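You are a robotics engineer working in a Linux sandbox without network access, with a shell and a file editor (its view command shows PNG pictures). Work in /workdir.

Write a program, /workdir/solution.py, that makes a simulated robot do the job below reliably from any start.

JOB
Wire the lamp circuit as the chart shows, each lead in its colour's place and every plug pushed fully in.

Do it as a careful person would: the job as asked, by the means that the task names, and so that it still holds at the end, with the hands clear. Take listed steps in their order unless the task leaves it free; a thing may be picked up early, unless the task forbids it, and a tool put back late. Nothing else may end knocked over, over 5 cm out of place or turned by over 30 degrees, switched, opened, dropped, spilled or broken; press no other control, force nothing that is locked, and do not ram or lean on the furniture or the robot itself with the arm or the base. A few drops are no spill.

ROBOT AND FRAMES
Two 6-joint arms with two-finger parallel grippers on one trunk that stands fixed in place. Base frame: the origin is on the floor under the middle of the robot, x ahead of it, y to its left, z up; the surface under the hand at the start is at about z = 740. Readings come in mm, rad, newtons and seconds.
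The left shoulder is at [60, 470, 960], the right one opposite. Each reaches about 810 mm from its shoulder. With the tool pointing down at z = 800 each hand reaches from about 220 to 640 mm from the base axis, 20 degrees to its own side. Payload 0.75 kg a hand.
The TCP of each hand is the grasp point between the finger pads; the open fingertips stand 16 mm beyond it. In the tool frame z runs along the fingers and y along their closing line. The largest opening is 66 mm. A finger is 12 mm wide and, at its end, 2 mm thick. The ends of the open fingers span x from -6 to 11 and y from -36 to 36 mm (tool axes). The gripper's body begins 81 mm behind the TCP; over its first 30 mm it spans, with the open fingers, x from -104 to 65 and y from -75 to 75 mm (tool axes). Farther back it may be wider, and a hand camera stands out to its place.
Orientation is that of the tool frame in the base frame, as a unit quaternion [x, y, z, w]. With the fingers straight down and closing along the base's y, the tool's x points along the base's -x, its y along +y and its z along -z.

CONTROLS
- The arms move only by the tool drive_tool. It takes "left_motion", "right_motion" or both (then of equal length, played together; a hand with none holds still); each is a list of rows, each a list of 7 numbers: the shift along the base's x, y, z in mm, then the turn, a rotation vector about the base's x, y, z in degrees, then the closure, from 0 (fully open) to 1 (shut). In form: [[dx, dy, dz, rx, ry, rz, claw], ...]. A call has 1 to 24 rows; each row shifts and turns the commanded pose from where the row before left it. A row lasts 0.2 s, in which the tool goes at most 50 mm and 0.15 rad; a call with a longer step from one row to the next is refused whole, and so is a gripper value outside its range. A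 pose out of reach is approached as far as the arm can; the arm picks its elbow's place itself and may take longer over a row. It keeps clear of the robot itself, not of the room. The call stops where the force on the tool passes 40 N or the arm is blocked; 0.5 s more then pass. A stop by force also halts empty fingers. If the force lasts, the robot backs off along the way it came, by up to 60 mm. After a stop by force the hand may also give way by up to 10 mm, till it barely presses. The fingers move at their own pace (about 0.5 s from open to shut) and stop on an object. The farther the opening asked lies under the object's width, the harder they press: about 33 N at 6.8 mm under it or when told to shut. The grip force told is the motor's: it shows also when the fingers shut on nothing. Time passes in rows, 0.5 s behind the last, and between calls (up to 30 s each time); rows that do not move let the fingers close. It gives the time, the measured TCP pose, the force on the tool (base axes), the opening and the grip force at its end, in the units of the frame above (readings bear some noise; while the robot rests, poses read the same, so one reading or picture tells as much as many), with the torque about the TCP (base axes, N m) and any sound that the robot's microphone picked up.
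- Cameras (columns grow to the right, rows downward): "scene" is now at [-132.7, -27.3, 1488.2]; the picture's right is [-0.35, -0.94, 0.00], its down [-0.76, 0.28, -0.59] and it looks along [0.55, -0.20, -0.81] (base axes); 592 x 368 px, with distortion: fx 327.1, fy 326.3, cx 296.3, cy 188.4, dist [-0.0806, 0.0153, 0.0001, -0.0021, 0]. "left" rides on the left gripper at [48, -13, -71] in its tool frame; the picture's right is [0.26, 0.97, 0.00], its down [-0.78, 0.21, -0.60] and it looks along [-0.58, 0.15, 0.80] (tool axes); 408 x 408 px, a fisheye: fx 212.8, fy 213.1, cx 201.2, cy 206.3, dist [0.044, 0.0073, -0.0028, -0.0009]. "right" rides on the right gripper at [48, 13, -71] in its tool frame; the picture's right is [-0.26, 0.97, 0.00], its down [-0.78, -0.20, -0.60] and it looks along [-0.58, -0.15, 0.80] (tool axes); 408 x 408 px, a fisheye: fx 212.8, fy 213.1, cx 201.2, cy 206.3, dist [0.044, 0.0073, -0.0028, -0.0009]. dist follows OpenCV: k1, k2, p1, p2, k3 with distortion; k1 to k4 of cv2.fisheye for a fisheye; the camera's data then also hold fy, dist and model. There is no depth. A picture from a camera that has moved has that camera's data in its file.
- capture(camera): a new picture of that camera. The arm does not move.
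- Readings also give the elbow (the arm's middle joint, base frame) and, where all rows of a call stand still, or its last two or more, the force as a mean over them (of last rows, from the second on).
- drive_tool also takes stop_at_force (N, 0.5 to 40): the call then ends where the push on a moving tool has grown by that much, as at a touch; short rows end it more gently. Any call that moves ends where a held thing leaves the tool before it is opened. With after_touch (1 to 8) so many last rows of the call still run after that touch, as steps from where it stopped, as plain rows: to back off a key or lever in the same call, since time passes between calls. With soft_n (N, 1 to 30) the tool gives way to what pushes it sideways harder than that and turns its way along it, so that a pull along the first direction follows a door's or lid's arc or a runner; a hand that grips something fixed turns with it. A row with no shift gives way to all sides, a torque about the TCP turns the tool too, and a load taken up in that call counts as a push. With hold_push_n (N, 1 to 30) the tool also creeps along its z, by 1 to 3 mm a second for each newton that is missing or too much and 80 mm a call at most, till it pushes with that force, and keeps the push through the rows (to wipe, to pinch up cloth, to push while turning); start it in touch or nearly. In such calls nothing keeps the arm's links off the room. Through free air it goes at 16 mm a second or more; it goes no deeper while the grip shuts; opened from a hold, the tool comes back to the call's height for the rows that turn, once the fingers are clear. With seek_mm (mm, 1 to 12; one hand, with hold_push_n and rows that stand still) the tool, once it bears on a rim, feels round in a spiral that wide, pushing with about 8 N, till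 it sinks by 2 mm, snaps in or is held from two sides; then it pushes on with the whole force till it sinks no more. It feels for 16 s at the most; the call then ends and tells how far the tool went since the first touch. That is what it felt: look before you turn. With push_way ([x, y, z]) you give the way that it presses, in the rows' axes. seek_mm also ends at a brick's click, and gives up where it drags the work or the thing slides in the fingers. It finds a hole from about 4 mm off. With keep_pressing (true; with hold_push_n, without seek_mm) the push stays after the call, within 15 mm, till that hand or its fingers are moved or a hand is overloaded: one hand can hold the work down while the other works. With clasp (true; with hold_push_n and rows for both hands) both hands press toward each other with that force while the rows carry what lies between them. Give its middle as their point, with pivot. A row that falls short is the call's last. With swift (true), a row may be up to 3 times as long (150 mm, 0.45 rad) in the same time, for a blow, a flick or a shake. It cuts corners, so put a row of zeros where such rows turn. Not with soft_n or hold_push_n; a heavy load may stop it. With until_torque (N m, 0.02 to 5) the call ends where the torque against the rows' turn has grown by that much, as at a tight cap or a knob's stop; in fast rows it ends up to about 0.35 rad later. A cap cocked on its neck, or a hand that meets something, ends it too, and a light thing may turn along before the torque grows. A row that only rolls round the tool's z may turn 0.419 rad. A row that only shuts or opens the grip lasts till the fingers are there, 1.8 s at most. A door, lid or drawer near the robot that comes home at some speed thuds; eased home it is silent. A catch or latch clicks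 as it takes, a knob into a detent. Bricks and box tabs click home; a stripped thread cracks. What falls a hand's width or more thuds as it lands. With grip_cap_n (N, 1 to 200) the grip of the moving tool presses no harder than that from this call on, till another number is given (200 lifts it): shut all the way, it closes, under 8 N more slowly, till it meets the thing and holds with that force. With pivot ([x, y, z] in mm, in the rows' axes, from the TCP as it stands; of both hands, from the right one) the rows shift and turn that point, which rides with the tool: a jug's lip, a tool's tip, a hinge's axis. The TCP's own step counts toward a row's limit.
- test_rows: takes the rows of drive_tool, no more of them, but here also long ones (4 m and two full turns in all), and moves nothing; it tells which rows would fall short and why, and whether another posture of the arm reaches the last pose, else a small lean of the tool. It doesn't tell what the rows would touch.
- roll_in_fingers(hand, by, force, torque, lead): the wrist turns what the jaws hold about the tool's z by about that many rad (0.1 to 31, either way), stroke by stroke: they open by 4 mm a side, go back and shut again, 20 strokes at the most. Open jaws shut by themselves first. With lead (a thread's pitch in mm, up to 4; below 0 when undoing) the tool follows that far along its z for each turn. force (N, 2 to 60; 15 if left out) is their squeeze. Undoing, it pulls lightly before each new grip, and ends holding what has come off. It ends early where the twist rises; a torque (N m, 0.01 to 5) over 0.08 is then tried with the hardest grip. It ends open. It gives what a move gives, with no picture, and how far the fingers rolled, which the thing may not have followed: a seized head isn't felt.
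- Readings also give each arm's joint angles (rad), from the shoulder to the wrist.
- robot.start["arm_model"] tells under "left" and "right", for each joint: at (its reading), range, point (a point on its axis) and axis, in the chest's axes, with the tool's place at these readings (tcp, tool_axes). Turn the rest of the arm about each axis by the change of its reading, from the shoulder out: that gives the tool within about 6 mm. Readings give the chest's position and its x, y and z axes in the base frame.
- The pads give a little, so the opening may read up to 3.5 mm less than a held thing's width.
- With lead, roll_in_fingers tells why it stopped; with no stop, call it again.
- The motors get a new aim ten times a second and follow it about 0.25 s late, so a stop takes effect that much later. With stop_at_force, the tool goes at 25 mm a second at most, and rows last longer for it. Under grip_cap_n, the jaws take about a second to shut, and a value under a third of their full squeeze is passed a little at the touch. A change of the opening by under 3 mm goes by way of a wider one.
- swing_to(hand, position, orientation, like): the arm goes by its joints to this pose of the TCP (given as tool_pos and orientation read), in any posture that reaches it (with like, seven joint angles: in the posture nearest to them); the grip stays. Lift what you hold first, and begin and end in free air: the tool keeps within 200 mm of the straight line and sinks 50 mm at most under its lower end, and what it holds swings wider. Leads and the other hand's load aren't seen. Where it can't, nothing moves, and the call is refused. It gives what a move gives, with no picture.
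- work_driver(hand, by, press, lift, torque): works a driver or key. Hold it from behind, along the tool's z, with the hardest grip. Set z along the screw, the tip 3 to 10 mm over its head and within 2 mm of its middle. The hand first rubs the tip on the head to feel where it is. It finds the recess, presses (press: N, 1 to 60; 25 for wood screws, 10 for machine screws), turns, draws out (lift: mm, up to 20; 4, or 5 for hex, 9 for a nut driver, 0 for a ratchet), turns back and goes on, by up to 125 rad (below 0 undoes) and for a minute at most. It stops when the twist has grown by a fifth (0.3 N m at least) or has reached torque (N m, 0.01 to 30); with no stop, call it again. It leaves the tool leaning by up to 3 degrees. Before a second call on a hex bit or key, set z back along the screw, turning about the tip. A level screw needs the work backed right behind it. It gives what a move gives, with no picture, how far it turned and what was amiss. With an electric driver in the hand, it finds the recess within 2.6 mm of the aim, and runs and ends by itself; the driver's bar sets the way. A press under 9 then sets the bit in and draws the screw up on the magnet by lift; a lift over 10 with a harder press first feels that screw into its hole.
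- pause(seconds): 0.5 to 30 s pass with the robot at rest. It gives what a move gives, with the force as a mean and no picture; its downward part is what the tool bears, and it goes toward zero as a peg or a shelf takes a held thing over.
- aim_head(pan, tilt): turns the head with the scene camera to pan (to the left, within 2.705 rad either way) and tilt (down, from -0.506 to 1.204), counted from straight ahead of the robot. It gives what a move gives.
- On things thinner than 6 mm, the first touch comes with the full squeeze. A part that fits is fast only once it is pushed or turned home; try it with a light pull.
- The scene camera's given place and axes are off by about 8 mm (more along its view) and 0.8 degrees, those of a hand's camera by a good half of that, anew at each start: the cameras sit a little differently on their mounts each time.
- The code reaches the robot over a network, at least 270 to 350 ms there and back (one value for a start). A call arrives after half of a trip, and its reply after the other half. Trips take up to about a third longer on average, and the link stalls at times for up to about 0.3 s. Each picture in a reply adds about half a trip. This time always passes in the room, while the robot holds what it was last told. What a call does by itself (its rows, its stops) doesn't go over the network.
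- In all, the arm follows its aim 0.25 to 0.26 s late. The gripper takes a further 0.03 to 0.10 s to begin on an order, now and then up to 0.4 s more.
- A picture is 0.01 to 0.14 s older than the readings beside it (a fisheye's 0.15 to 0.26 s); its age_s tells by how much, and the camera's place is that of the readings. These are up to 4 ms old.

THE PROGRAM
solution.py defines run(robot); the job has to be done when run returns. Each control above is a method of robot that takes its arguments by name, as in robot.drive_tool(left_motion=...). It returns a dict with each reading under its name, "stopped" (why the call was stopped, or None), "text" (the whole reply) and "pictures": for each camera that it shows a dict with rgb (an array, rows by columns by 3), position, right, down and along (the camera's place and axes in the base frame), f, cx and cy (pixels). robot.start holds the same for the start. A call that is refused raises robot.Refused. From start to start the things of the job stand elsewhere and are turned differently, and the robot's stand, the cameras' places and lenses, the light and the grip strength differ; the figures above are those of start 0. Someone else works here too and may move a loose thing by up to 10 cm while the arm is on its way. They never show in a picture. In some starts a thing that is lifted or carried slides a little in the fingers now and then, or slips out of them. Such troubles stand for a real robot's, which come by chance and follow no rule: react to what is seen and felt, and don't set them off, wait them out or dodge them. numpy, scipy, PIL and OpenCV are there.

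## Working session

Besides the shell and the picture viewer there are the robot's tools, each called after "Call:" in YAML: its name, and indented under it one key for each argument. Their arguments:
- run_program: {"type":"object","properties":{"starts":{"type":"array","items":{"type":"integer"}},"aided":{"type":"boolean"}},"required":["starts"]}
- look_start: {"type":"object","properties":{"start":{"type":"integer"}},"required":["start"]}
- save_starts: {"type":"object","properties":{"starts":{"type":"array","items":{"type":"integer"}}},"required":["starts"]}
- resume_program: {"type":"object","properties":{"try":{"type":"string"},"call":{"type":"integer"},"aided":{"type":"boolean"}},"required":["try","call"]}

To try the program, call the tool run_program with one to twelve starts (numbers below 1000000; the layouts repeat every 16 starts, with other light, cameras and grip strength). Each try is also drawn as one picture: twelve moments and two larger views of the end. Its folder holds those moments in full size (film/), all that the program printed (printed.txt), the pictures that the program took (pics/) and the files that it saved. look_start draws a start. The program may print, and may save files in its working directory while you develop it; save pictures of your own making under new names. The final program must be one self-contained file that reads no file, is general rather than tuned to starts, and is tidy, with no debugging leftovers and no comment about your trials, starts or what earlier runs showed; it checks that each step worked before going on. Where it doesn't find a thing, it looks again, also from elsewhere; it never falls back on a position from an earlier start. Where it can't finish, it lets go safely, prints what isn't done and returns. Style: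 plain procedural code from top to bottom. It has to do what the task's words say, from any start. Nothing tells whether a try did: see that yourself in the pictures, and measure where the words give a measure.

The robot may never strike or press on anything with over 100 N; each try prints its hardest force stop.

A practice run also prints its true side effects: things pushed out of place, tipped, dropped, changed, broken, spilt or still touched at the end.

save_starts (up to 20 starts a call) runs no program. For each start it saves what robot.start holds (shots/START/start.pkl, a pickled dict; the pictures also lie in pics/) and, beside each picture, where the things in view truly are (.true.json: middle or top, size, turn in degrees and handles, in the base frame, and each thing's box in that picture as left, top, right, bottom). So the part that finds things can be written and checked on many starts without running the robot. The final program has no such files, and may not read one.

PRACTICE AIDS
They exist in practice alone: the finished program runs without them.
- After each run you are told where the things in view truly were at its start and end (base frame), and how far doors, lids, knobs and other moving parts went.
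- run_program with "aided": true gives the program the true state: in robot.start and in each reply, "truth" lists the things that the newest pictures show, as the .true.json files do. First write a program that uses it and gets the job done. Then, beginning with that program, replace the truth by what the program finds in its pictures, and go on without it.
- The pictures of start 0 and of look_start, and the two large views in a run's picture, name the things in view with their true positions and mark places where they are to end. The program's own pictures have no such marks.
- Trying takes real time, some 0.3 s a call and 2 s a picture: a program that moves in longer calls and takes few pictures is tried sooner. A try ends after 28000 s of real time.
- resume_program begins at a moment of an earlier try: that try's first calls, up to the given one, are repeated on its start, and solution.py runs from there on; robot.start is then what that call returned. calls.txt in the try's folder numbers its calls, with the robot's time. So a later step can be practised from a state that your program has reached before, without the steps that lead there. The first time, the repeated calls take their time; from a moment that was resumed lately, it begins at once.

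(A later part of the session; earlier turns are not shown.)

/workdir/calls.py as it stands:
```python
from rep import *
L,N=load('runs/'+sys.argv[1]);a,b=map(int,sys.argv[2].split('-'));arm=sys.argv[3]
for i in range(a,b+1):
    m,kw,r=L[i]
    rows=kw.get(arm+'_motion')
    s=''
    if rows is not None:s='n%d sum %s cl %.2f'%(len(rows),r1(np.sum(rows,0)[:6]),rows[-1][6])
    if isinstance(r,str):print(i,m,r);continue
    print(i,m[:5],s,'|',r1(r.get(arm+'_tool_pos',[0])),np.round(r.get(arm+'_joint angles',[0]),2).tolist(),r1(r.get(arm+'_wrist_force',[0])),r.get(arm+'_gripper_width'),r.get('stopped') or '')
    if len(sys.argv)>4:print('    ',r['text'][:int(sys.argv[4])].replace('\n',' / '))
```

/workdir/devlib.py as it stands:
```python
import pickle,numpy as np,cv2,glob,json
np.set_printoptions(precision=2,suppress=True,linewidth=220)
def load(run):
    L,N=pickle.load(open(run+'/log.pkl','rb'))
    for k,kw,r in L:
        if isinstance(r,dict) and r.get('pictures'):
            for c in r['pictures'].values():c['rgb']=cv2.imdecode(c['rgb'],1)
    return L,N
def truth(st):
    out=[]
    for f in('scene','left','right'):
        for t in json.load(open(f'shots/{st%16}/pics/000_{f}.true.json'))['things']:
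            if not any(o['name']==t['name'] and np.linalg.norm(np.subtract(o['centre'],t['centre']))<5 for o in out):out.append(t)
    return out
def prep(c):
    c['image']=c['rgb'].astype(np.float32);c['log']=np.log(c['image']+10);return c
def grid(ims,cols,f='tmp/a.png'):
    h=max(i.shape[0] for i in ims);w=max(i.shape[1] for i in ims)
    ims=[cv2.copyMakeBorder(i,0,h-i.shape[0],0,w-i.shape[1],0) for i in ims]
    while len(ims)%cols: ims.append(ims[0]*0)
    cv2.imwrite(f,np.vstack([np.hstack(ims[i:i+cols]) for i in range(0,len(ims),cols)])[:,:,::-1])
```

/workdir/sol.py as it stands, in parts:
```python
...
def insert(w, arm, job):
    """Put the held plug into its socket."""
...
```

```bash
cd /workdir && python3 rep.py 020_start142 0 1 2 | cut -c1-220 | head -150; ls runs/020_start142
```

```text
== 0 36 red (0, 1) False [313.0, 125.9, 746.0, 40.0]
 aim left ((20, np.float64(36.0)), None)
  look 38 [] [479.7, 126.5] 
 hover [315.7, 126.9, 743.5, 35.9] [0.0, 0.0, 0.026000000536441803, 0.17499999701976776]
 way left (20, np.float64(36.0)) None
 down [-2.2, -0.6, 1.8] [1.0, -0.7, 4.2] [-2.6, 6.7, 2.1]
 down [-0.2, -2.3, 0.8] [1.2, -0.6, 3.8] [-2.2, 5.9, 1.6]
  look 41 [] [479.7, 126.5] 
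 fit 0.89 [315.3, 127.7, 743.7, 36.0] [0.0, 0.0, 0.027000000700354576, 0.16899999976158142]
 down [-1.0, -4.5, 0.8] [0.9, -0.9, 3.8] [-1.5, 2.7, 2.6]
 down [0.3, -5.4, 3.3] [0.4, -1.2, 3.8] [0.6, -2.4, 2.2]
 down [0.5, -5.4, 1.7] [0.0, 0.0, 0.0] [-0.5, -2.1, 6.0]
 shut 10.9 [-28.8, 0.0, 24.3]
  look 47 [(0, 1)] [479.9, 126.5] 
 held 0.90 [0.8, 0.6, -0.1] [-0.5, -2.0, 0.2]
  stage 47 {'askew': 2.66, 'step': -2.0, 'seen': True}
 run 50 [-3.3, 0.5, -2.3] [-2.0, 0.8, 1.3] 
 run 35 [-2.5, 1.5, -2.7] [-4.8, 5.9, 0.8] 
  look 50 [(0, 1)] [479.0, 127.0] 
 held 0.82 [0.1, -0.1, 0.0] [0.2, -0.3, -0.2]
 run 24 [-0.3, -0.3, -0.1] [-4.3, 6.2, 1.3] 
  look 52 [(0, 1)] [478.9, 127.1] 
 held 0.77 [0.1, -0.2, 0.4] [0.1, -0.9, -0.3]
 run 14 [-0.4, -1.0, -0.2] [-4.9, 4.6, 0.9] 
  look 54 [(0, 1)] [478.9, 127.1] 
 held 0.81 [-0.2, -0.3, 0.2] [0.1, 0.1, -0.4]
 run 8 [-2.1, -0.5, -0.2] [-5.0, 7.2, 1.2] 
  look 56 [(0, 1)] [478.8, 127.1] 
 held 0.77 [-0.0, -0.3, 0.4] [0.1, -0.8, -0.5]
 run 3 [-1.5, -1.8, 0.5] [-5.8, 6.5, 2.6] 
 run -2 [-0.9, -0.4, -0.9] [-5.4, 6.0, 1.7] [-2.0, -1.1, -1.0]
 push d6.1 f1.0 [5.0, -0.0, 0.3] [-1.0, 0.6, -0.8] 
 push d10.4 f3.0 [9.5, 0.1, 0.3] [-3.0, 0.8, 0.0] 
 push d14.2 f6.3 [13.3, 0.5, 0.2] [-6.3, 0.5, -0.2] 
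 push d18.4 f8.7 [17.4, 0.5, 0.0] [-8.7, -0.7, -0.4] 
 push d20.4 f15.2 [19.4, 0.3, 0.1] [-15.2, -0.1, 2.4] 
 push d21.0 f22.8 [20.1, 0.9, -0.3] [-22.8, 0.5, 1.3] 
  poke 65 {'at': [-0.25, -0.89], 'went_in': np.True_}
  look 67 [(1, 0)] [478.9, 127.2] 
 seat 0.89 bare 0.0 [468.1, 126.6, 781.1, 0.0] [2.2, 1.5, -2.2, -4.1, 0.1, -0.9]
 regrip [4.0, 1.0, -1.0, -3.8, -0.1, -0.8]
 push d17.7 f7.6 [0.4, 0.3, 0.1] [-7.6, 3.6, 4.0] 
 push d18.0 f15.9 [0.7, 0.9, -0.4] [-15.9, 3.5, 3.3] 
 push d18.2 f20.3 [0.9, 1.6, -0.2] [-20.3, -0.1, 1.7] 
 push d18.9 f23.5 [1.6, 2.2, -0.4] [-23.5, 0.3, -0.3] 
  look 77 [(1, 0)] [480.8, 126.6] 
 seat 0.87 bare 0.0 [468.9, 126.5, 780.4, 0.2] [1.9, -0.5, 0.9, -2.7, 0.1, -1.5]
 regrip [2.0, -0.6, 1.9, -2.7, 0.1, -1.5]
 push d16.6 f9.0 [0.1, 0.5, -0.1] [-9.0, 4.3, 0.5] 
 push d17.3 f17.4 [0.8, 1.4, -0.2] [-17.4, 3.7, 2.2] 
 push d17.6 f26.7 [1.1, 2.0, -0.4] [-26.7, 4.5, 1.3] 
  look 84 [(1, 0)] [481.9, 126.6] 
 seat 0.91 bare 0.0 [469.0, 126.4, 780.3, 0.1] [0.9, 0.0, -0.2, -1.5, 0.6, -1.5]
 regrip [0.9, 0.0, 0.8, -1.5, 0.6, -1.5]
 push d16.8 f9.0 [0.1, 0.5, 0.0] [-9.0, 6.3, 1.1] 
 push d17.2 f16.1 [0.5, 1.2, 0.1] [-16.1, 4.1, 0.5] 
 push d17.3 f24.1 [0.6, 1.9, -0.1] [-24.1, 5.5, -0.5] 
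  result 91 {'result': 'short'}
 survey 94 [-0.6, 0.9, -5.0, 0.4, 1.4, -1.7, 0.6, -0.4]
== 1 94 red (0, 1) False [-30.0, 0.0, 0.0, 0.0]
 aim left None
  look 98 [(1, 0)] [482.3, 126.5] 
 seat 0.87 bare 0.0 [469.1, 126.7, 781.2, -0.1] [-5.9, 0.7, 1.6, -6.0, -0.2, 0.0]
 regrip [-0.7, 0.7, 0.0, -0.3, 0.1, 0.5]
 push d16.9 f6.8 [0.4, 0.3, -0.1] [-6.8, 2.6, 5.0] 
 push d17.1 f14.7 [0.6, 0.6, -0.0] [-14.7, 2.2, 3.5] 
 push d17.6 f16.3 [1.2, 1.1, -0.1] [-16.3, -3.9, 3.1] 
 push d17.9 f23.4 [1.5, 1.2, -0.2] [-23.4, 2.8, 3.7] 
  look 107 [] [482.5, 126.7] 
 seat 0.85 bare 0.0 [469.5, 126.5, 780.8, 0.9] [2.2, -1.0, 0.8, -3.8, 0.3, -0.8]
 regrip [2.2, -1.0, 1.8, -3.8, 0.3, -0.8]
 push d16.8 f10.7 [0.3, 0.7, 0.2] [-10.8, 7.9, 0.0] 
 push d17.2 f14.7 [0.7, 1.2, 0.4] [-14.7, 1.1, 0.4] 
 push d17.3 f20.8 [0.8, 1.6, 0.3] [-20.8, 2.3, 1.0] 
 push d17.6 f25.8 [1.1, 2.6, -0.1] [-25.8, 3.6, 0.9] 
  look 115 [] [482.9, 126.7] 
 seat 0.87 bare 0.0 [468.9, 126.4, 780.9, 0.6] [1.4, 1.1, -0.5, -2.7, 0.5, -0.2]
 regrip [1.1, 2.0, 0.2, -2.5, 0.6, -0.1]
 push d16.6 f5.3 [0.5, 0.1, 0.1] [-5.3, 2.2, 0.1] 
 push d16.7 f15.0 [0.7, 0.5, -0.0] [-15.1, 6.6, 1.5] 
 push d16.7 f23.8 [0.7, 0.7, -0.3] [-23.9, 6.5, -0.2] 
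  result 124 {'result': 'back?'}
 survey 127 [-0.6, 0.4, -5.0, 0.5, 1.4, -1.7, 0.6, -0.4]
== 2 127 red (0, 1) False [-30.0, 0.0, 0.0, 0.0]
 aim left None
  look 131 [(1, 0)] [482.5, 126.5] 
 seat 0.88 bare 0.0 [469.1, 126.5, 781.1, -0.1] [-6.8, 2.1, 1.9, -4.7, 0.2, 0.7]
 regrip [0.1, 0.7, 0.4, -0.1, -0.1, 0.4]
 push d16.7 f7.1 [0.3, 0.1, -0.1] [-7.1, 3.8, 1.9] 
 push d17.0 f16.5 [0.5, 0.6, -0.2] [-16.5, 3.3, 4.9] 
 push d17.4 f24.3 [1.0, 1.1, -0.3] [-24.3, 5.4, 4.8] 
  look 139 [] [482.5, 126.6] 
 seat 0.86 bare 0.0 [469.5, 126.6, 780.9, 0.4] [0.9, -0.2, -0.7, -3.8, 1.0, -0.6]
 regrip [0.9, -0.2, 0.3, -3.8, 1.0, -0.6]
 push d16.6 f5.2 [0.1, 0.4, 0.2] [-5.2, 0.4, 3.2] 
 push d16.8 f11.6 [0.3, 0.9, 0.2] [-11.6, 1.9, 3.9] 
 push d17.2 f14.5 [0.6, 1.3, -0.0] [-14.5, -1.4, 2.8] 
 push d17.3 f16.2 [0.7, 1.5, -0.1] [-16.2, -1.7, 3.0] 
 push d17.4 f18.1 [0.8, 1.7, -0.1] [-18.1, -2.0, 3.1] 
 push d17.4 f22.3 [0.8, 1.9, -0.3] [-22.3, 1.3, 2.8] 
 push d18.0 f22.9 [1.4, 2.0, -0.3] [-22.9, 1.4, 1.5] 
 push d18.5 f20.0 [1.9, 2.3, -0.0] [-20.0, -2.6, 2.5] 
 push d18.7 f19.8 [2.1, 2.3, 0.1] [-19.8, -1.8, 1.9] 
 push d19.0 f19.8 [2.4, 2.3, 0.1] [-19.8, -2.7, 2.0] 
 push d19.0 f19.5 [2.4, 2.1, -0.2] [-19.5, -2.9, 1.8] 
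 push d19.2 f19.4 [2.6, 2.1, -0.2] [-19.4, -2.8, 2.0] 
 push d19.4 f19.8 [2.8, 2.1, -0.3] [-19.8, -4.5, 1.4] 
 push d19.8 f20.9 [3.2, 2.2, -0.2] [-20.9, -3.0, 1.0] 
  look 157 [] [482.9, 126.7] 
 seat 0.85 bare 0.0 [469.5, 126.6, 780.4, 0.6] [3.1, -0.5, 0.4, -2.0, 0.4, -0.6]
 regrip [3.1, -0.5, 1.4, -2.0, 0.4, -0.6]
 push d16.8 f6.3 [0.3, 0.3, 0.1] [-6.3, 2.1, 4.0] 
 push d16.9 f9.7 [0.4, 0.8, -0.0] [-9.7, -2.6, 3.9] 
 push d17.0 f12.2 [0.5, 1.2, -0.0] [-12.2, -4.0, 2.9] 
 push d17.0 f17.3 [0.5, 1.6, -0.0] [-17.3, 1.6, 1.6] 
 push d17.2 f22.0 [0.7, 1.7, -0.1] [-22.0, -0.6, 0.6] 
 push d17.4 f22.5 [0.9, 2.0, -0.1] [-22.5, -0.3, 0.9] 
 push d17.7 f19.9 [1.2, 2.1, -0.1] [-19.9, -2.9, 1.4] 
 push d17.9 f19.7 [1.4, 2.2, -0.0] [-19.7, -3.8, 0.8] 
 push d18.1 f21.3 [1.5, 2.2, -0.0] [-21.3, -3.0, 1.2] 
 push d18.3 f21.4 [1.7, 2.2, -0.0] [-21.4, -2.2, -0.1] 
 push d18.5 f21.4 [1.9, 2.0, -0.2] [-21.4, -3.1, 0.7] 
 push d18.7 f20.1 [2.1, 2.0, -0.2] [-20.1, -2.8, 0.7] 
 push d18.9 f22.3 [2.3, 2.0, -0.2] [-22.3, -1.9, 0.0] 
 push d19.0 f22.0 [2.5, 2.0, -0.2] [-22.0, -1.6, -0.3] 
  result 175 {'result': 'back?'}
 survey 178 [-0.8, 0.3, -4.8, 0.5, 1.6, -1.6, 0.8, -0.3]
calls.txt
film
film.png
log.pkl
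pics
printed.txt
solution.py
```

```bash
cd /workdir && cat > tmp/snd.py <<'E'
import sys; sys.path.insert(0,'/workdir')
from devlib import *
import re
for run in sys.argv[1:]:
    L,N=load('runs/'+run)
    out=[]
    for i,(m,kw,r) in enumerate(L):
        if isinstance(r,dict):
            t=r.get('text','')
            h=re.findall(r'heard[^\n]*',t)
            if h: out.append((i,m,h))
    print(run,out)
E
python3 tmp/snd.py 020_start142 020_start132 020_start131; python3 calls.py 020_start142 58-68 left 1500 | cut -c1-900 | head -40
```

```text
020_start142 [(207, 'drive_tool', ['heard: snap']), (239, 'drive_tool', ['heard: snap']), (273, 'drive_tool', ['heard: snap']), (307, 'drive_tool', ['heard: snap']), (339, 'drive_tool', ['heard: snap']), (373, 'drive_tool', ['heard: snap']), (405, 'drive_tool', ['heard: snap'])]
020_start132 [(64, 'drive_tool', ['heard: snap']), (96, 'drive_tool', ['heard: snap']), (129, 'drive_tool', ['heard: snap']), (164, 'drive_tool', ['heard: snap']), (198, 'drive_tool', ['heard: snap']), (395, 'drive_tool', ['heard: snap']), (429, 'drive_tool', ['heard: snap'])]
020_start131 [(64, 'drive_tool', ['heard: snap']), (96, 'drive_tool', ['heard: snap']), (128, 'drive_tool', ['heard: snap']), (161, 'drive_tool', ['heard: snap']), (194, 'drive_tool', ['heard: snap']), (270, 'drive_tool', ['heard: snap']), (319, 'drive_tool', ['heard: snap']), (353, 'drive_tool', ['heard: snap'])]
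58 drive n1 sum [5.8, 1.0, -3.4, 0.0, 0.0, 0.0] cl 1.00 | [448.4, 111.9, 798.2] [0.83, 0.63, 0.0, 1.6, -0.41, 0.61, 1.12] [-5.4, 6.0, 1.7] 10.8 
     time_s: 110.1 / left_tool_pos: [448.4, 111.9, 798.2] / left_orientation: [0.009, 0.979, -0.04, 0.198] / left_wrist_force: [-5.4, 6.0, 1.7] / left_moment: [0.07, -0.02, 0.03] / left_gripper_width: 10.8 / left_finger_force: 22.6 / left_joint angles: [0.833, 0.634, 0.0, 1.6, -0.414, 0.611, 1.119] / left_elbow: [210.4, 305.1, 1165.3] / right_tool_pos: [308.1, -444.9, 1011.2] / right_orientation: [0.017, 1.0, 0.024, 0.01] / right_wrist_force: [0.0, -0.9, -0.2] / right_moment: [0.02, -0.04, -0.01] / right_gripper_width: 65.5 / right_finger_force: 0.0 / right_joint angles: [0.063, -0.363, 0.0, 2.103, 0.049, 1.379, 0.087] / right_elbow: [11.2, -473.8, 1264.1] / left joints allow a turn about the tool's z of: [4.189, -1.92] / chest position: [0.0, -0.0, 960.1] / chest axes: [[1.0, 0.0, 0.0], [0.0, 1.0, 0.0], [0.0, 0.0, 1.0]] / head pan, tilt: [0.002, 0.852]
59 drive n1 sum [5.2, 1.0, 0.4, 0.0, -0.1, 0.1] cl 1.00 | [453.6, 112.0, 798.6] [0.82, 0.64, 0.0, 1.58, -0.4, 0.61, 1.1] [-6.4, 6.6, 0.9] 10.8 
     time_s: 111.2 / left_tool_pos: [453.6, 112.0, 798.6] / left_orientation: [0.009, 0.979, -0.041, 0.198] / left_wrist_force: [-6.4, 6.6, 0.9] / left_moment: [-0.06, -0.07, 0.01] / left_gripper_width: 10.8 / left_finger_force: 21.5 / left_joint angles: [0.824, 0.642, 0.0, 1.585, -0.403, 0.614, 1.1] / left_elbow: [214.1, 302.8, 1165.3] / right_tool_pos: [308.1, -444.9, 1011.2] / right_orientation: [0.017, 1.0, 0.024, 0.01] / right_wrist_force: [0.0, 0.3, 0.5] / right_moment: [-0.01, 0.01, -0.01] / right_gripper_width: 65.5 / right_finger_force: 0.1 / right_joint angles: [0.063, -0.363, 0.0, 2.103, 0.049, 1.379, 0.087] / right_elbow: [11.2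, -473.8, 1264.1] / left joints allow a turn about the tool's z of: [4.014, -1.92] / chest position: [0.0, -0.0, 960.1] / chest axes: [[1.0, 0.0, 0.0], [0.0, 1.0, 0.0], [0.0, 0.0, 1.0]] / head pan, tilt: [0.002, 0.852]
60 drive n2 sum [7.3, 1.7, 0.9, 0.0, -0.2, 0.2] cl 1.00 | [458.3, 112.3, 798.6] [0.82, 0.65, 0.0, 1.56, -0.39, 0.63, 1.07] [-8.4, 6.8, 1.7] 10.8 
     time_s: 112.4 / left_tool_pos: [458.3, 112.3, 798.6] / left_orientation: [0.011, 0.98, -0.04, 0.196] / left_wrist_force: [-8.4, 6.8, 1.7] / left_moment: [-0.03, -0.04, 0.07] / left_gripper_width: 10.8 / left_finger_force: 21.7 / left_joint angles: [0.815, 0.651, 0.0, 1.564, -0.386, 0.627, 1.072] / left_elbow: [219.5, 302.4, 1164.8] / right_tool_pos: [308.1, -444.9, 1011.2] / right_orientation: [0.017, 1.0, 0.024, 0.01] / right_wrist_force: [0.1, 0.0, 0.8] / right_moment: [0.01, 0.01, -0.01] / right_gripper_width: 65.5 / right_finger_force: 0.1 / right_joint angles: [0.063, -0.363, 0.0, 2.103, 0.049, 1.379, 0.087] / right_elbow: [11.2, -473.8, 1264.1] / left joints allow a turn about the tool's z of: [4.014, -1.92] / chest position: [-0.1, -0.0, 960.1] / chest axes: [[1.0, 0.0, 0.0001], [0.0, 1.0, 0.0], [-0.0001, 0.0, 1.0]] / head pan, tilt: [0.002, 0.852]
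61 drive n3 sum [14.1, 7.5, 3.1, -0.1, -0.6, 0.9] cl 1.00 | [462.2, 112.8, 798.6] [0.81, 0.66, 0.0, 1.55, -0.38, 0.63, 1.06] [-11.7, 6.5, 1.5] 10.8 
     time_s: 113.8 / left_tool_pos: [462.2, 112.8, 798.6] / left_orientation: [0.011, 0.98, -0.039, 0.196] / left_wrist_force: [-11.7, 6.5, 1.5] / left_moment: [-0.05, -0.01, 0.02] / left_gripper_width: 10.8 / left_finger_force: 22.1 / left_joint angles: [0.808, 0.658, 0.0, 1.552, -0.384, 0.63, 1.061] / left_elbow: [218.9, 305.2, 1162.6] / right_tool_pos: [308.1, -444.9, 1011.2] / right_orientation: [0.017, 1.0, 0.024, 0.01] / right_wrist_force: [0.2, 0.8, 0.2] / right_moment: [0.02, 0.03, 0.0] / right_gripper_width: 65.5 / right_finger_force: 0.1 / right_joint angles: [0.063, -0.363, 0.0, 2.103, 0.049, 1.379, 0.087] / right_elbow: [11.2, -473.8, 1264.1] / left joints allow a turn about the tool's z of: [4.014, -1.92] / chest position: [-0.1, -0.0, 960.1] / chest axes: [[1.0, 0.0, 0.0001], [0.0, 1.0, 0.0], [-0.0001, 0.0, 1.0]] / head pan, tilt: [0.002, 0.852]
62 drive n3 sum [10.8, 6.1, 2.3, -0.0, -0.5, 0.6] cl 1.00 | [466.4, 112.9, 798.5] [0.8, 0.66, 0.0, 1.54, -0.38, 0.64, 1.05] [-14.1, 5.3, 1.3] 10.8 
     time_s: 115.3 / left_tool_pos: [466.4, 112.9, 798.5] / left_orientation: [0.009, 0.98, -0.04, 0.197] / left_wrist_force: [-14.1, 5.3, 1.3] / left_moment: [-0.04, 0.12, 0.03] / left_gripper_width: 10.8 / left_finger_force: 21.8 / left_joint angles: [0.801, 0.665, 0.0, 1.536, -0.377, 0.635, 1.054] / left_elbow: [222.4, 304.9, 1157.9] / right_tool_pos: [308.2, -444.9, 1011.2] / right_orientation: [0.017, 1.0, 0.024, 0.01] / right_wrist_force: [-0.5, 0.5, -0.1] / right_moment: [0.03, 0.0, -0.01] / right_gripper_width: 65.5 / right_finger_force: 0.0 / right_joint angles: [0.063, -0.363, 0.0, 2.103, 0.049, 1.379, 0.087] / right_elbow: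 [11.2, -473.8, 1264.1] / left joints allow a turn about the tool's z of: [4.014, -1.92] / chest position: [-0.1, -0.0, 960.1] / chest axes: [[1.0, 0.0, 0.0002], [0.0, 1.0, 0.0], [-0.0002, 0.0, 1.0]] / head pan, tilt: [0.002, 0.852]
63 drive n2 sum [9.2, 4.6, 1.7, -0.0, -0.4, 0.5] cl 1.00 | [468.6, 112.8, 798.6] [0.8, 0.67, 0.0, 1.53, -0.37, 0.64, 1.04] [-20.6, 5.9, 4.1] 10.8 
     time_s: 116.5 / left_tool_pos: [468.6, 112.8, 798.6] / left_orientation: [0.009, 0.98, -0.04, 0.195] / left_wrist_force: [-20.6, 5.9, 4.1] / left_moment: [-0.01, 0.1, 0.03] / left_gripper_width: 10.8 / left_finger_force: 22.2 / left_joint angles: [0.798, 0.668, 0.0, 1.527, -0.368, 0.637, 1.04] / left_elbow: [223.2, 301.8, 1158.1] / right_tool_pos: [308.1, -444.9, 1011.2] / right_orientation: [0.017, 1.0, 0.024, 0.01] / right_wrist_force: [-0.1, -0.3, 0.3] / right_moment: [0.02, 0.0, 0.01] / right_gripper_width: 65.5 / right_finger_force: 0.0 / right_joint angles: [0.063, -0.363, 0.0, 2.103, 0.049, 1.379, 0.087] / right_elbow: [11.2, -473.8, 1264.1] / left joints allow a turn about the tool's z of: [4.014, -1.92] / chest position: [-0.3, -0.0, 960.1] / chest axes: [[1.0, 0.0, 0.0004], [0.0, 1.0, 0.0], [-0.0004, 0.0, 1.0]] / head pan, tilt: [0.002, 0.852]
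64 drive n4 sum [15.4, 11.7, 4.7, -0.1, -0.9, 1.3] cl 1.00 | [469.3, 113.4, 798.1] [0.8, 0.67, 0.0, 1.52, -0.37, 0.65, 1.03] [-28.2, 6.5, 3.0] 10.8 
     time_s: 118.1 / left_tool_pos: [469.3, 113.4, 798.1] / left_orientation: [0.011, 0.98, -0.038, 0.194] / left_wrist_force: [-28.2, 6.5, 3.0] / left_moment: [-0.04, 0.16, 0.07] / left_gripper_width: 10.8 / left_finger_force: 22.0 / left_joint angles: [0.796, 0.674, 0.0, 1.52, -0.367, 0.646, 1.035] / left_elbow: [222.3, 302.6, 1156.6] / right_tool_pos: [308.2, -444.9, 1011.2] / right_orientation: [0.017, 1.0, 0.024, 0.01] / right_wrist_force: [0.6, 0.0, 0.1] / right_moment: [0.0, -0.04, 0.02] / right_gripper_width: 65.5 / right_finger_force: 0.1 / right_joint angles: [0.063, -0.363, 0.0, 2.103, 0.049, 1.379, 0.087] / right_elbow: [11.2, -473.8, 1264.1] / left joints allow a turn about the tool's z of: [4.014, -1.92] / chest position: [-0.4, -0.0, 960.1] / chest axes: [[1.0, 0.0, 0.0005], [0.0, 1.0, 0.0], [-0.0005, 0.0, 1.0]] / head pan, tilt: [0.002, 0.852]
65 drive n5 sum [-41.4, -30.6, -13.2, 0.5, 3.2, -3.8] cl 1.00 | [469.1, 111.9, 798.1] [0.8, 0.68, 0.0, 1.52, -0.36, 0.65, 1.03] [-5.1, 2.2, 3.1] 10.8 
     time_s: 120.0 / left_tool_pos: [469.1, 111.9, 798.1] / left_orientation: [0.012, 0.98, -0.039, 0.192] / left_wrist_force: [-5.1, 2.2, 3.1] / left_moment: [0.0, -0.15, 0.05] / left_gripper_width: 10.8 / left_finger_force: 22.3 / left_joint angles: [0.798, 0.675, 0.0, 1.515, -0.36, 0.649, 1.028] / left_elbow: [222.8, 301.1, 1157.3] / right_tool_pos: [308.2, -445.0, 1011.3] / right_orientation: [0.017, 1.0, 0.024, 0.01] / right_wrist_force: [-0.9, 0.4, 0.8] / right_moment: [0.0, 0.01, -0.01] / right_gripper_width: 65.5 / right_finger_force: 0.0 / right_joint angles: [0.063, -0.363, 0.0, 2.103, 0.049, 1.379, 0.087] / right_elbow: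 [11.2, -473.8, 1264.1] / left joints allow a turn about the tool's z of: [4.014, -1.92] / chest position: [-0.1, -0.0, 960.1] / chest axes: [[1.0, 0.0, 0.0001], [0.0, 1.0, 0.0], [-0.0001, 0.0, 1.0]] / head pan, tilt: [0.002, 0.852]
66 drive n3 sum [0.0, 0.0, 0.0, 0.0, 0.0, 0.0] cl 0.62 | [469.4, 112.1, 798.1] [0.8, 0.68, 0.0, 1.52, -0.36, 0.65, 1.02] [-4.0, 4.0, 1.2] 25.2 
     time_s: 121.6 / left_tool_pos: [469.4, 112.1, 798.1] / left_orientation: [0.012, 0.981, -0.039, 0.191] / left_wrist_force: [-4.0, 4.0, 1.2] / left_mean force: [-3.96, 3.79, 0.98] / left_moment: [-0.03, -0.07, 0.02] / left_gripper_width: 25.2 / left_finger_force: 0.1 / left_joint angles: [0.796, 0.675, 0.0, 1.515, -0.356, 0.649, 1.025] / left_elbow: [223.8, 302.5, 1154.1] / right_tool_pos: [308.2, -444.9, 1011.3] / right_orientation: [0.017, 1.0, 0.024, 0.01] / right_wrist_force: [-1.2, 0.0, 0.4] / right_mean force: [0.08, -0.22, -0.22] / right_moment: [-0.01, 0.04, -0.01] / right_gripper_width: 65.5 / right_finger_force: 0.0 / right_joint angles: [0.063, -0.363, 0.0, 2.103, 0.049, 1.379, 0.087] / right_elbow: [11.2, -473.8, 1264.1] / left joints allow a turn about the tool's z of: [4.014, -1.92] / chest position: [0.0, -0.0, 960.1] / chest axes: [[1.0, 0.0, 0.0], [0.0, 1.0, 0.0], [0
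67 captu  | [0] [0] [0] None 
     taken
68 drive n1 sum [-0.0, -1.2, 0.1, 0.0, 0.0, 0.0] cl 0.62 | [469.6, 112.6, 798.1] [0.8, 0.68, 0.0, 1.51, -0.36, 0.65, 1.02] [-6.5, 5.2, 1.9] 25.2 
     time_s: 123.5 / left_tool_pos: [469.6, 112.6, 798.1] / left_orientation: [0.012, 0.981, -0.039, 0.191] / left_wrist_force: [-6.5, 5.2, 1.9] / left_moment: [-0.07, -0.06, 0.03] / left_gripper_width: 25.2 / left_finger_force: 0.0 / left_joint angles: [0.796, 0.675, 0.0, 1.513, -0.356, 0.651, 1.023] / left_elbow: [223.8, 302.5, 1154.1] / right_tool_pos: [308.2, -445.0, 1011.3] / right_orientation: [0.017, 1.0, 0.024, 0.01] / right_wrist_force: [-0.5, 0.1, 0.0] / right_moment: [0.01, 0.02, -0.05] / right_gripper_width: 65.5 / right_finger_force: 0.0 / right_joint angles: [0.063, -0.363, 0.0, 2.103, 0.049, 1.379, 0.087] / right_elbow: [11.2, -473.8, 1264.1] / left joints allow a turn about the tool's z of: [4.014, -1.92] / chest position: [0.0, -0.0, 960.1] / chest axes: [[1.0, 0.0, 0.0], [0.0, 1.0, 0.0], [0.0, 0.0, 1.0]] / head pan, tilt: [0.002, 0.852]
```

```bash
cd /workdir && python3 rep.py 020_start132 5 | cut -c1-200 | tail -45;  python3 rep.py 020_start131 5 6 | cut -c1-200 | tail -65
```

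```text
 run 35 [0.2, 0.7, -0.3] [-4.5, -3.2, 1.1] 
  look 219 [(3, 1)] [484.1, -261.5] 
 held 0.82 [-0.2, 0.5, -0.0] [-0.0, 0.6, 0.4]
 run 24 [0.9, 1.9, 0.7] [-5.4, -3.0, 1.2] 
  look 221 [(3, 1)] [484.0, -261.5] 
 held 0.88 [-0.2, 0.5, -0.1] [-0.3, 0.6, 0.5]
 run 14 [0.0, 1.3, -0.4] [-5.5, -2.9, 2.5] 
  look 223 [(3, 1)] [484.1, -261.4] 
 held 0.80 [-0.5, 0.7, -0.1] [-0.1, 1.3, 0.6]
 run 8 [-0.2, 1.4, -0.1] [-5.3, -3.7, 0.6] 
  look 225 [(3, 1)] [484.0, -261.3] 
 held 0.82 [-0.2, 0.8, 0.2] [-0.0, 0.4, 0.8]
 run 3 [-0.1, 0.4, 0.2] [-6.2, -2.8, 1.4] 
 run -2 [0.2, 0.9, 0.3] [-5.8, -3.0, 1.5] [0.3, -0.1, 0.4]
 push d5.5 f0.3 [3.3, -1.2, -0.7] [-0.3, 0.0, -0.4] 
 push d8.1 f2.9 [5.9, -1.2, -1.0] [-2.9, -0.7, 1.0] 
 push d12.7 f4.9 [10.4, -1.6, -1.1] [-4.9, 1.4, 0.0] 
 push d14.2 f9.8 [12.0, -1.4, -0.9] [-9.8, -1.0, 1.3] 
 push d17.9 f10.2 [15.6, -1.9, -1.3] [-10.2, 1.7, -1.3] 
 push d19.9 f15.3 [17.7, -1.8, -1.1] [-15.3, 0.0, 0.2] 
 push d20.1 f22.5 [18.0, -1.9, -1.2] [-22.5, -1.2, 2.6] 
  poke 235 {'at': [0.95, 1.05], 'went_in': np.True_}
  look 237 [] [484.0, -261.3] 
 seat 0.81 bare 0.0 [473.0, -262.2, 780.3, 0.1] [2.1, -1.4, -0.2, 2.6, -0.3, 0.6]
 regrip [2.9, -1.4, 0.8, 2.6, -0.3, 0.4]
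 push d17.4 f6.6 [0.2, -0.2, 0.0] [-6.6, -1.7, 3.9] 
 push d17.5 f14.7 [0.4, -0.4, 0.1] [-14.7, -2.9, 5.7] 
 push d17.6 f22.8 [0.5, -0.5, -0.1] [-22.8, -2.6, 4.2] 
 push d17.7 f25.4 [0.6, -0.7, -0.1] [-25.4, -1.0, 1.9] 
  look 247 [] [485.8, -262.1] 
 seat 0.84 bare 0.0 [473.7, -262.5, 780.1, 0.2] [1.4, 0.5, 0.2, 0.4, 0.5, 1.6]
 regrip [1.5, 0.5, 1.3, 0.4, 0.5, 1.6]
 push d16.9 f7.9 [0.2, -0.2, 0.1] [-7.9, -2.6, 0.0] 
 push d17.0 f16.1 [0.3, -0.4, 0.2] [-16.1, -1.8, 1.0] 
 push d17.1 f25.0 [0.4, -0.5, 0.2] [-25.0, -2.3, 0.7] 
  look 254 [] [486.8, -262.5] 
 seat 0.84 bare 0.0 [473.6, -262.4, 780.1, 0.2] [0.1, 0.0, -0.0, 1.7, 0.9, 1.7]
 regrip [0.2, 0.0, 1.0, 1.7, 0.9, 1.7]
 push d16.6 f6.0 [0.2, -0.1, 0.1] [-6.0, -0.6, 3.5] 
 push d16.7 f12.9 [0.2, -0.3, 0.0] [-12.9, -0.4, 1.0] 
 push d16.7 f19.2 [0.3, -0.4, 0.1] [-19.2, -0.8, 0.2] 
 push d16.8 f21.9 [0.4, -0.6, 0.1] [-21.9, 0.7, -0.5] 
 push d16.9 f26.1 [0.5, -0.6, 0.0] [-26.1, -1.5, 1.2] 
  result 263 {'result': 'short'}
 survey 266 [6.5, 4.6, -1.0, 1.6, 1.0, -1.6, -2.0, -2.1]
 down [-2.3, 1.2, -0.0] [0.0, 1.2, -3.8] [-4.8, -1.2, 2.5]
 down [-1.7, 1.7, 0.8] [0.0, 1.4, -3.7] [-8.5, -0.9, 9.0]
 shut 10.8 [-41.5, 0.0, 17.3]
  look 210 [(3, 1)] [439.4, -313.7] 
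 held 0.73 [-0.9, -0.8, 1.9] [-0.1, -5.2, -0.8]
  stage 210 {'askew': 6.18, 'step': 0.0, 'seen': True}
  look 212 [(3, 1)] [438.9, -313.8] 
 held 0.84 [0.3, -0.1, 0.3] [-0.0, -1.7, 0.1]
  retaken 212 {'off': [-0.98, -0.45, 5.48, -0.12, -15.48, 0.44], 'share': 0.95}
  stage 212 {'askew': 10.01, 'step': 0.0, 'seen': True}
  look 214 [(3, 1)] [439.0, -313.4] 
 held 1.00 [0.2, -0.3, -1.9] [-0.1, 3.0, -0.5]
  stage 214 {'askew': 3.09, 'step': 0.0, 'seen': True}
 run 50 [-0.0, 0.4, 0.1] [-5.4, -1.5, 1.5] 
 run 35 [-1.1, -1.0, -0.1] [-5.8, -1.9, 0.6] 
  look 217 [(3, 1)] [439.3, -313.3] 
 held 0.82 [-0.3, 0.6, 2.2] [0.2, -4.1, 0.9]
 run 24 [0.1, -0.2, -0.5] [-6.0, -1.6, 0.6] 
  look 219 [(3, 1)] [439.4, -313.2] 
 held 0.71 [-0.1, 0.4, 1.1] [0.1, -2.1, 0.6]
 run 14 [0.3, -0.0, 0.5] [-5.4, -2.8, 1.3] 
  look 221 [(3, 1)] [439.5, -313.2] 
 held 0.68 [-0.2, 0.6, 1.4] [0.2, -2.6, 0.8]
 run 8 [-0.5, 0.2, -0.1] [-6.5, -2.4, 0.9] 
  look 223 [(3, 1)] [439.7, -313.1] 
 held 0.61 [-0.2, 0.9, 2.7] [0.2, -5.5, 1.4]
 run 3 [-0.0, -0.6, 0.5] [-7.0, -1.9, 2.3] 
 run -2 [-0.6, -0.5, 0.3] [-6.2, -1.6, 1.2] [0.3, -2.2, 0.5]
 push d5.1 f0.8 [3.7, 0.7, -0.1] [-0.8, -0.4, -0.1] 
 push d7.9 f3.4 [6.6, 0.9, -0.1] [-3.4, -0.4, 2.2] 
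 push d12.0 f5.5 [10.8, 0.6, -0.4] [-5.5, 0.5, -1.1] 
 push d13.1 f11.9 [12.0, 0.3, -0.4] [-11.9, -2.0, 2.1] 
 push d14.2 f17.4 [13.1, 0.2, -0.4] [-17.4, -1.1, -0.2] 
 push d15.3 f24.0 [14.3, 0.1, -0.3] [-24.0, -2.0, -0.1] 
  poke 232 {'at': [-0.66, 0.08], 'went_in': np.True_}
  look 234 [] [439.7, -313.1] 
 seat 0.92 bare 0.0 [423.4, -313.8, 779.2, 0.0] [1.7, -1.2, -1.2, 2.7, -1.2, 1.4]
 regrip [1.9, -1.4, -0.6, 2.8, -1.0, 1.3]
 push d16.3 f8.0 [0.2, 0.0, 0.2] [-8.0, -1.3, -0.5] 
 push d16.8 f17.1 [0.8, 0.0, 0.2] [-17.1, -2.4, -1.7] 
 push d17.0 f27.0 [1.0, -0.2, 0.4] [-27.0, -1.5, -2.1] 
  look 243 [] [437.7, -313.8] 
 seat 0.87 bare 0.0 [422.8, -314.1, 779.4, -0.6] [1.6, 0.3, 0.3, 3.4, 0.7, 0.6]
 regrip [1.5, 0.3, 1.3, 3.4, 0.7, 0.6]
 push d16.0 f11.4 [-0.0, -0.2, 0.2] [-11.4, -1.7, -0.4] 
 push d16.0 f21.0 [0.0, -0.3, 0.2] [-21.0, -1.5, -3.1] 
 push d16.1 f28.5 [0.2, -0.3, 0.4] [-28.5, -1.1, -1.7] 
  look 250 [] [436.7, -314.2] 
 seat 0.86 bare 0.0 [422.4, -314.2, 779.7, -0.4] [0.2, 0.1, 0.4, 3.7, 0.7, 0.5]
 regrip [0.2, 0.1, 1.4, 3.7, 0.7, 0.5]
 push d16.1 f11.9 [0.0, -0.1, -0.0] [-11.9, -1.8, 2.4] 
 push d16.2 f18.9 [0.1, -0.2, 0.1] [-18.9, -0.4, 0.1] 
 push d16.3 f28.4 [0.2, -0.2, 0.1] [-28.4, -0.7, -1.0] 
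  result 257 {'result': 'short'}
 survey 260 [-1.5, 4.1, -4.5, 0.7, 1.5, -0.7, 4.5, -0.7]
== 6 260 black (3, 1) False [-30.0, 0.0, 0.0, 0.0]
 aim right None
  look 264 [] [436.1, -314.2] 
 seat 0.70 bare 0.0 [421.6, -313.9, 780.9, -1.1] [-5.4, 0.7, 1.3, 5.3, -0.4, 1.0]
 regrip [1.3, -0.7, -0.3, 0.3, -0.3, -0.1]
 push d16.5 f8.5 [0.5, 0.2, -0.2] [-8.5, -1.5, 2.6] 
 push d20.0 f8.5 [4.0, 0.0, -0.6] [-8.5, -0.1, -1.3] 
 push d21.7 f14.9 [5.6, 0.1, -0.5] [-14.9, -1.9, 2.1] 
  result 273 {'result': 'back'}
 survey 276 [-1.5, 3.8, -4.5, 0.5, 1.5, -0.9, 3.1, -0.5]
```

```bash
cd /workdir && sed -n 55,72p runs/020_start142/calls.txt | cut -c1-200; cat parts/t_ctl.py; cat build.sh; cat > tmp/snapd.py <<'E'
import sys,os; sys.path.insert(0,'/workdir')
from devlib import *
import numpy as np
for run in sorted(os.listdir('runs')):
    if not run[:3] in ('019','020'): continue
    L,N=load('runs/'+run)
    seq=[]
    for i,tag,k in N:
        if tag=='push':
            seq.append('%.1f/%.0f%s'%(k['depth'],k['felt'],'*' if 'snap' in L[i][2]['text'] else ''))
        elif tag=='poke':
            if k['went_in']: print(run[9:],i,' '.join(seq[-5:]), '' if '*' in ''.join(seq) else '  <<<<<')
            seq=[]
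        elif tag=='result': seq=[]
E
python3 tmp/snapd.py | awk 'NR%3==0 || /<<</'
```

```text
55 107.2 s drive_tool
56 107.5 s capture
57 109.1 s drive_tool
58 110.1 s drive_tool
59 111.2 s drive_tool
60 112.4 s drive_tool
61 113.8 s drive_tool
62 115.3 s drive_tool
63 116.5 s drive_tool
64 118.1 s drive_tool
65 120.0 s drive_tool
66 121.6 s drive_tool
67 121.9 s capture
68 123.5 s drive_tool
69 124.5 s drive_tool
70 126.3 s drive_tool
71 127.6 s drive_tool
72 129.2 s drive_tool


def run(robot):
    w=SimpleNamespace(robot=robot);A=[make_arm(robot.start,n) for n in('left','right')]
    for a in A:travel(w,a,[pose([300,450*a.side,1000],hand_axes(0,0))])
    robot.aim_head(pan=0,tilt=0.85);robot.capture(camera='scene')
    for a in A:
        for y in((260,60) if a.side>0 else (-260,-80)):
            travel(w,a,[pose([380,y,890],hand_axes(0,0))],rest=1);robot.capture(camera=a.name)
        travel(w,a,[pose([350,(150 if a.side>0 else -150),860],hand_axes(0,22))],rest=1);robot.capture(camera=a.name)
        travel(w,a,[pose([300,450*a.side,1000],hand_axes(0,0))])
#!/bin/bash
cd /workdir
cat parts/a_core.py parts/a0_const.py parts/b_see.py parts/c_ring.py parts/d_plug.py parts/e_plan.py parts/f_act.py $(ls parts/g_*.py 2>/dev/null) > tmp/all.py
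grep -v '# DEV$' tmp/all.py > sol.py
cat tmp/all.py parts/dev.py > solution.py
python3 -m py_compile solution.py sol.py
112 152 5.1/3 9.7/4 16.1/6 21.0/8* 
112 247 15.4/16 15.5/15 15.7/16 15.9/18 16.0/21   <<<<<
112 290 4.4/6 8.6/4 13.9/5 16.0/12 20.1/18* 
113 63 4.8/1 8.5/1 13.3/3 15.4/10 21.6/9* 
113 197 11.9/5 13.8/12 23.0/10 23.5/18 23.6/24   <<<<<
113 379 2.4/5 7.3/1 11.5/5 14.3/10 18.1/16* 
116 98 3.5/2 3.8/7 12.2/0 13.9/6 18.8/8* 
116 197 5.4/1 8.7/1 13.7/2 15.8/6 21.5/8* 
116 313 5.5/0 7.6/3 11.7/8 14.0/15 18.5/17* 
117 125 4.8/2 9.2/3 14.4/5 17.8/7 20.6/10* 
117 223 4.9/1 8.7/4 13.8/7 19.4/9 24.6/13* 
118 63 5.5/0 7.8/3 12.6/5 15.0/11 21.3/12* 
118 185 9.3/3 14.0/3 15.9/9 19.4/9 23.8/11* 
118 325 4.9/4 10.1/4 15.0/10 19.8/10* 
120 93 5.7/0 7.5/4 12.6/5 16.3/8 18.8/14* 
120 199 15.5/7 17.0/10 25.1/11 26.2/19 28.3/20* 
120 300 5.0/0 7.2/3 12.5/4 15.8/5 18.7/12* 
121 161 9.1/3 14.1/4 16.1/8 18.7/10 22.2/14* 
121 265 9.2/2 14.3/2 15.9/7 17.6/10 21.9/9* 
122 62 6.5/2 10.6/4 15.0/9 20.3/10* 
122 158 6.0/1 8.8/3 13.2/3 15.7/8 20.1/10* 
122 264 5.3/1 8.9/2 14.1/3 16.2/8 20.2/7* 
123 93 6.2/1 8.8/3 13.0/5 17.5/8* 
123 195 15.7/10 26.9/5 30.0/8 30.8/15 36.7/14* 
124 61 12.1/3 15.4/9 18.6/8 19.2/13 23.4/15* 
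124 180 5.2/1 8.4/3 14.4/2 15.7/10 23.6/8* 
124 333 5.4/1 7.9/3 12.5/4 14.7/10 19.3/10* 
126 110 6.5/0 8.5/3 14.0/4 15.4/8 19.6/7* 
126 206 4.7/1 8.0/3 14.7/5 19.6/8 21.6/16* 
126 304 4.6/2 8.7/3 13.7/5 16.0/9 20.6/13* 
127 158 5.5/2 9.9/4 15.9/7 20.0/9* 
128 126 4.5/2 8.9/4 14.7/6 18.7/8* 
128 244 5.6/1 7.2/3 13.1/2 14.1/10 18.6/15* 
129 66 5.9/2 10.1/4 13.6/8 17.0/11 21.2/13* 
129 164 6.8/1 8.9/4 13.8/4 15.6/9 20.0/9* 
129 314 5.1/1 9.0/2 13.1/8 18.1/10* 
130 100 5.6/0 8.2/2 13.0/3 15.3/11 19.7/13* 
130 204 14.6/3 16.2/7 19.6/10 20.1/16 24.0/18* 
130 321 6.9/0 10.1/0 12.5/5 14.0/10 18.4/9* 
131 129 5.8/1 9.4/2 15.0/3 17.5/9 23.0/9* 
131 232 7.9/3 12.0/5 13.1/12 14.2/17 15.3/24   <<<<<
132 65 5.4/1 8.2/1 13.5/3 15.6/9 20.0/7* 
132 165 8.2/2 13.2/3 15.1/8 17.8/10 20.5/12* 
132 235 12.7/5 14.2/10 17.9/10 19.9/15 20.1/23   <<<<<
132 396 7.9/2 11.7/3 14.8/6 16.5/10 21.1/10* 
134 95 5.0/2 9.2/1 13.6/2 15.8/8 20.3/10* 
134 233 12.1/4 14.9/9 15.7/16 24.7/19 24.9/26   <<<<<
134 427 6.0/1 8.9/3 14.3/5 16.7/10 21.5/8* 
135 150 12.0/4 15.0/6 16.7/9 17.9/14 21.9/17* 
135 246 4.5/2 8.5/3 14.4/2 15.7/8 20.6/11* 
137 62 7.7/2 12.8/3 15.2/9 19.2/12 20.9/18* 
137 198 5.3/2 9.1/4 14.7/5 17.2/12 21.2/16* 
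137 312 6.3/2 10.2/3 16.0/5 20.6/10* 
139 101 6.3/2 10.9/0 11.9/4 13.7/8 17.5/8* 
139 207 19.1/5 23.7/7 27.1/12 28.8/18 32.2/20* 
139 321 3.6/0 6.8/2 8.2/4 14.0/7 19.0/8* 
141 129 5.0/2 8.6/2 14.1/4 16.6/10 21.0/10* 
141 229 9.1/2 12.4/3 14.4/7 16.9/8 18.9/11* 
142 65 10.4/3 14.2/6 18.4/9 20.4/15 21.0/23   <<<<<
142 274 11.2/4 14.9/7 16.6/12 20.6/13 22.7/16* 
142 374 4.7/3 8.6/0 11.4/3 15.3/7 20.8/8* 
143 116 4.5/3 8.9/2 14.3/6 18.2/8* 
143 229 4.6/2 8.4/4 14.6/4 16.4/12 21.3/14* 
143 417 5.1/1 7.9/2 13.0/4 15.1/8 19.7/8* 
```

```bash
cd /workdir && python3 rep.py 019_start113 4 | cut -c1-200 | tail -16; python3 rep.py 020_start134 4 | cut -c1-200 | tail -18; python3 tmp/snd.py 019_start113 020_start134 019_start112; cp solution.py sol_020_dev.py; cat > solution.py <<'E'
import numpy as np, re
def run(robot):
    s = robot.start
    arm = 'left' if s['left_gripper_width'] < 20 else 'right'
    def show(r):
        print(np.round(r[arm+'_tool_pos'],1).tolist(), r[arm+'_wrist_force'], r[arm+'_gripper_width'], re.findall(r'heard[^\n]*', r['text']), r['stopped'])
    show(s)
    sd = 1 if arm == 'left' else -1
    d = np.array([1, 0.6*sd, 0.3])
    for i in range(14):
        show(robot.drive_tool(**{arm+'_motion': [list(-4*d)+[0,0,0,1]]}))
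    print('push')
    for i in range(20):
        show(robot.drive_tool(**{arm+'_motion': [list(4*d)+[0,0,0,1]]}))
E
```

```text
 push d8.3 f2.0 [7.8, 0.6, -1.3] [-2.0, 0.1, -1.8] 
 push d11.9 f5.0 [11.4, 1.2, -1.5] [-5.0, -0.6, -1.8] 
 push d13.8 f11.6 [13.3, 1.5, -1.7] [-11.7, -0.1, 1.3] 
 push d23.0 f10.2 [21.3, 12.8, -1.0] [-10.4, 1.6, -3.4] 
 push d23.5 f17.9 [21.8, 12.9, -1.9] [-18.0, 0.5, 1.5] 
 push d23.6 f23.8 [22.0, 13.3, -1.9] [-23.9, 0.1, 1.5] 
  poke 197 {'at': [0.22, -0.95], 'went_in': np.True_}
  look 199 [] [481.1, 322.6] 
 seat 0.64 bare 0.0 [475.9, 335.3, 781.8, 1.9] [-0.7, -2.9, -0.9, -4.4, 3.5, 4.6]
 regrip [-1.5, -1.1, -1.6, -0.6, 0.2, 0.2]
 push d18.5 f9.0 [0.0, 0.5, 0.2] [-9.0, 0.8, 0.2] 
 push d19.3 f14.8 [0.8, 1.2, 0.5] [-14.9, 1.9, -1.1] 
 push d22.2 f20.4 [3.6, 1.8, 2.3] [-20.5, 1.1, -5.0] 
 push d25.3 f24.0 [6.7, 2.1, 3.8] [-24.0, -0.5, -6.3] 
  result 210 {'result': 'in'}
 survey 213 [8.9, 0.1, 0.1, 0.4, -0.1, -2.0, -3.5, -0.1]
 held 0.58 [-0.2, -0.2, -1.7] [-0.2, 2.7, -0.2]
 run 3 [0.0, -2.4, 0.2] [-6.5, 3.5, 1.4] 
 run -2 [0.1, -0.5, 0.3] [-6.0, 2.9, 1.5] [0.7, -5.8, -0.3]
 push d6.2 f0.0 [4.1, 0.1, 0.0] [0.1, 0.7, -0.1] 
 push d8.9 f2.7 [6.9, 0.2, -0.9] [-3.0, 2.4, 1.0] 
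 push d12.1 f4.2 [10.1, 0.7, -0.7] [-4.3, 0.6, 0.0] 
 push d14.9 f9.1 [12.9, 0.9, -0.4] [-9.3, 1.1, 1.9] 
 push d15.7 f16.5 [13.7, 1.0, -0.6] [-16.8, 2.3, 2.3] 
 push d24.7 f18.7 [21.7, 10.3, -0.4] [-19.0, 1.7, 0.1] 
 push d24.9 f26.3 [22.1, 10.0, -0.4] [-26.8, 3.0, 4.7] 
  poke 233 {'at': [-0.1, 0.23], 'went_in': np.True_}
  look 235 [] [535.8, 211.8] 
 seat 0.55 bare 0.0 [531.4, 222.0, 781.3, 1.9] [-1.0, 0.5, -3.6, -17.1, -6.5, 2.3]
 regrip [-2.4, 1.7, -2.7, -0.2, 0.5, 0.4]
 push d19.5 f9.3 [0.4, -0.0, -0.1] [-9.4, 1.9, 3.2] 
 push d24.0 f8.2 [4.8, 0.4, -0.4] [-8.1, -2.8, -1.0] 
  result 242 {'result': 'in'}
 survey 245 [0.5, 4.2, -5.3, 1.2, -0.5, -1.2, 1.9, -1.5]
019_start113 [(62, 'drive_tool', ['heard: snap']), (111, 'drive_tool', ['heard: snap']), (158, 'drive_tool', ['heard: snap']), (207, 'drive_tool', ['heard: snap']), (243, 'drive_tool', ['heard: snap']), (310, 'drive_tool', ['heard: snap']), (378, 'drive_tool', ['heard: snap']), (410, 'drive_tool', ['heard: snap'])]
020_start134 [(61, 'drive_tool', ['heard: snap']), (94, 'drive_tool', ['heard: snap']), (129, 'drive_tool', ['heard: snap']), (161, 'drive_tool', ['heard: snap']), (239, 'drive_tool', ['heard: snap']), (272, 'drive_tool', ['heard: snap']), (392, 'drive_tool', ['heard: snap']), (426, 'drive_tool', ['heard: snap'])]
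019_start112 [(68, 'drive_tool', ['heard: snap']), (101, 'drive_tool', ['heard: snap']), (151, 'drive_tool', ['heard: snap']), (183, 'drive_tool', ['heard: snap']), (255, 'drive_tool', ['heard: snap']), (289, 'drive_tool', ['heard: snap']), (338, 'drive_tool', ['heard: snap']), (371, 'drive_tool', ['heard: snap'])]
```

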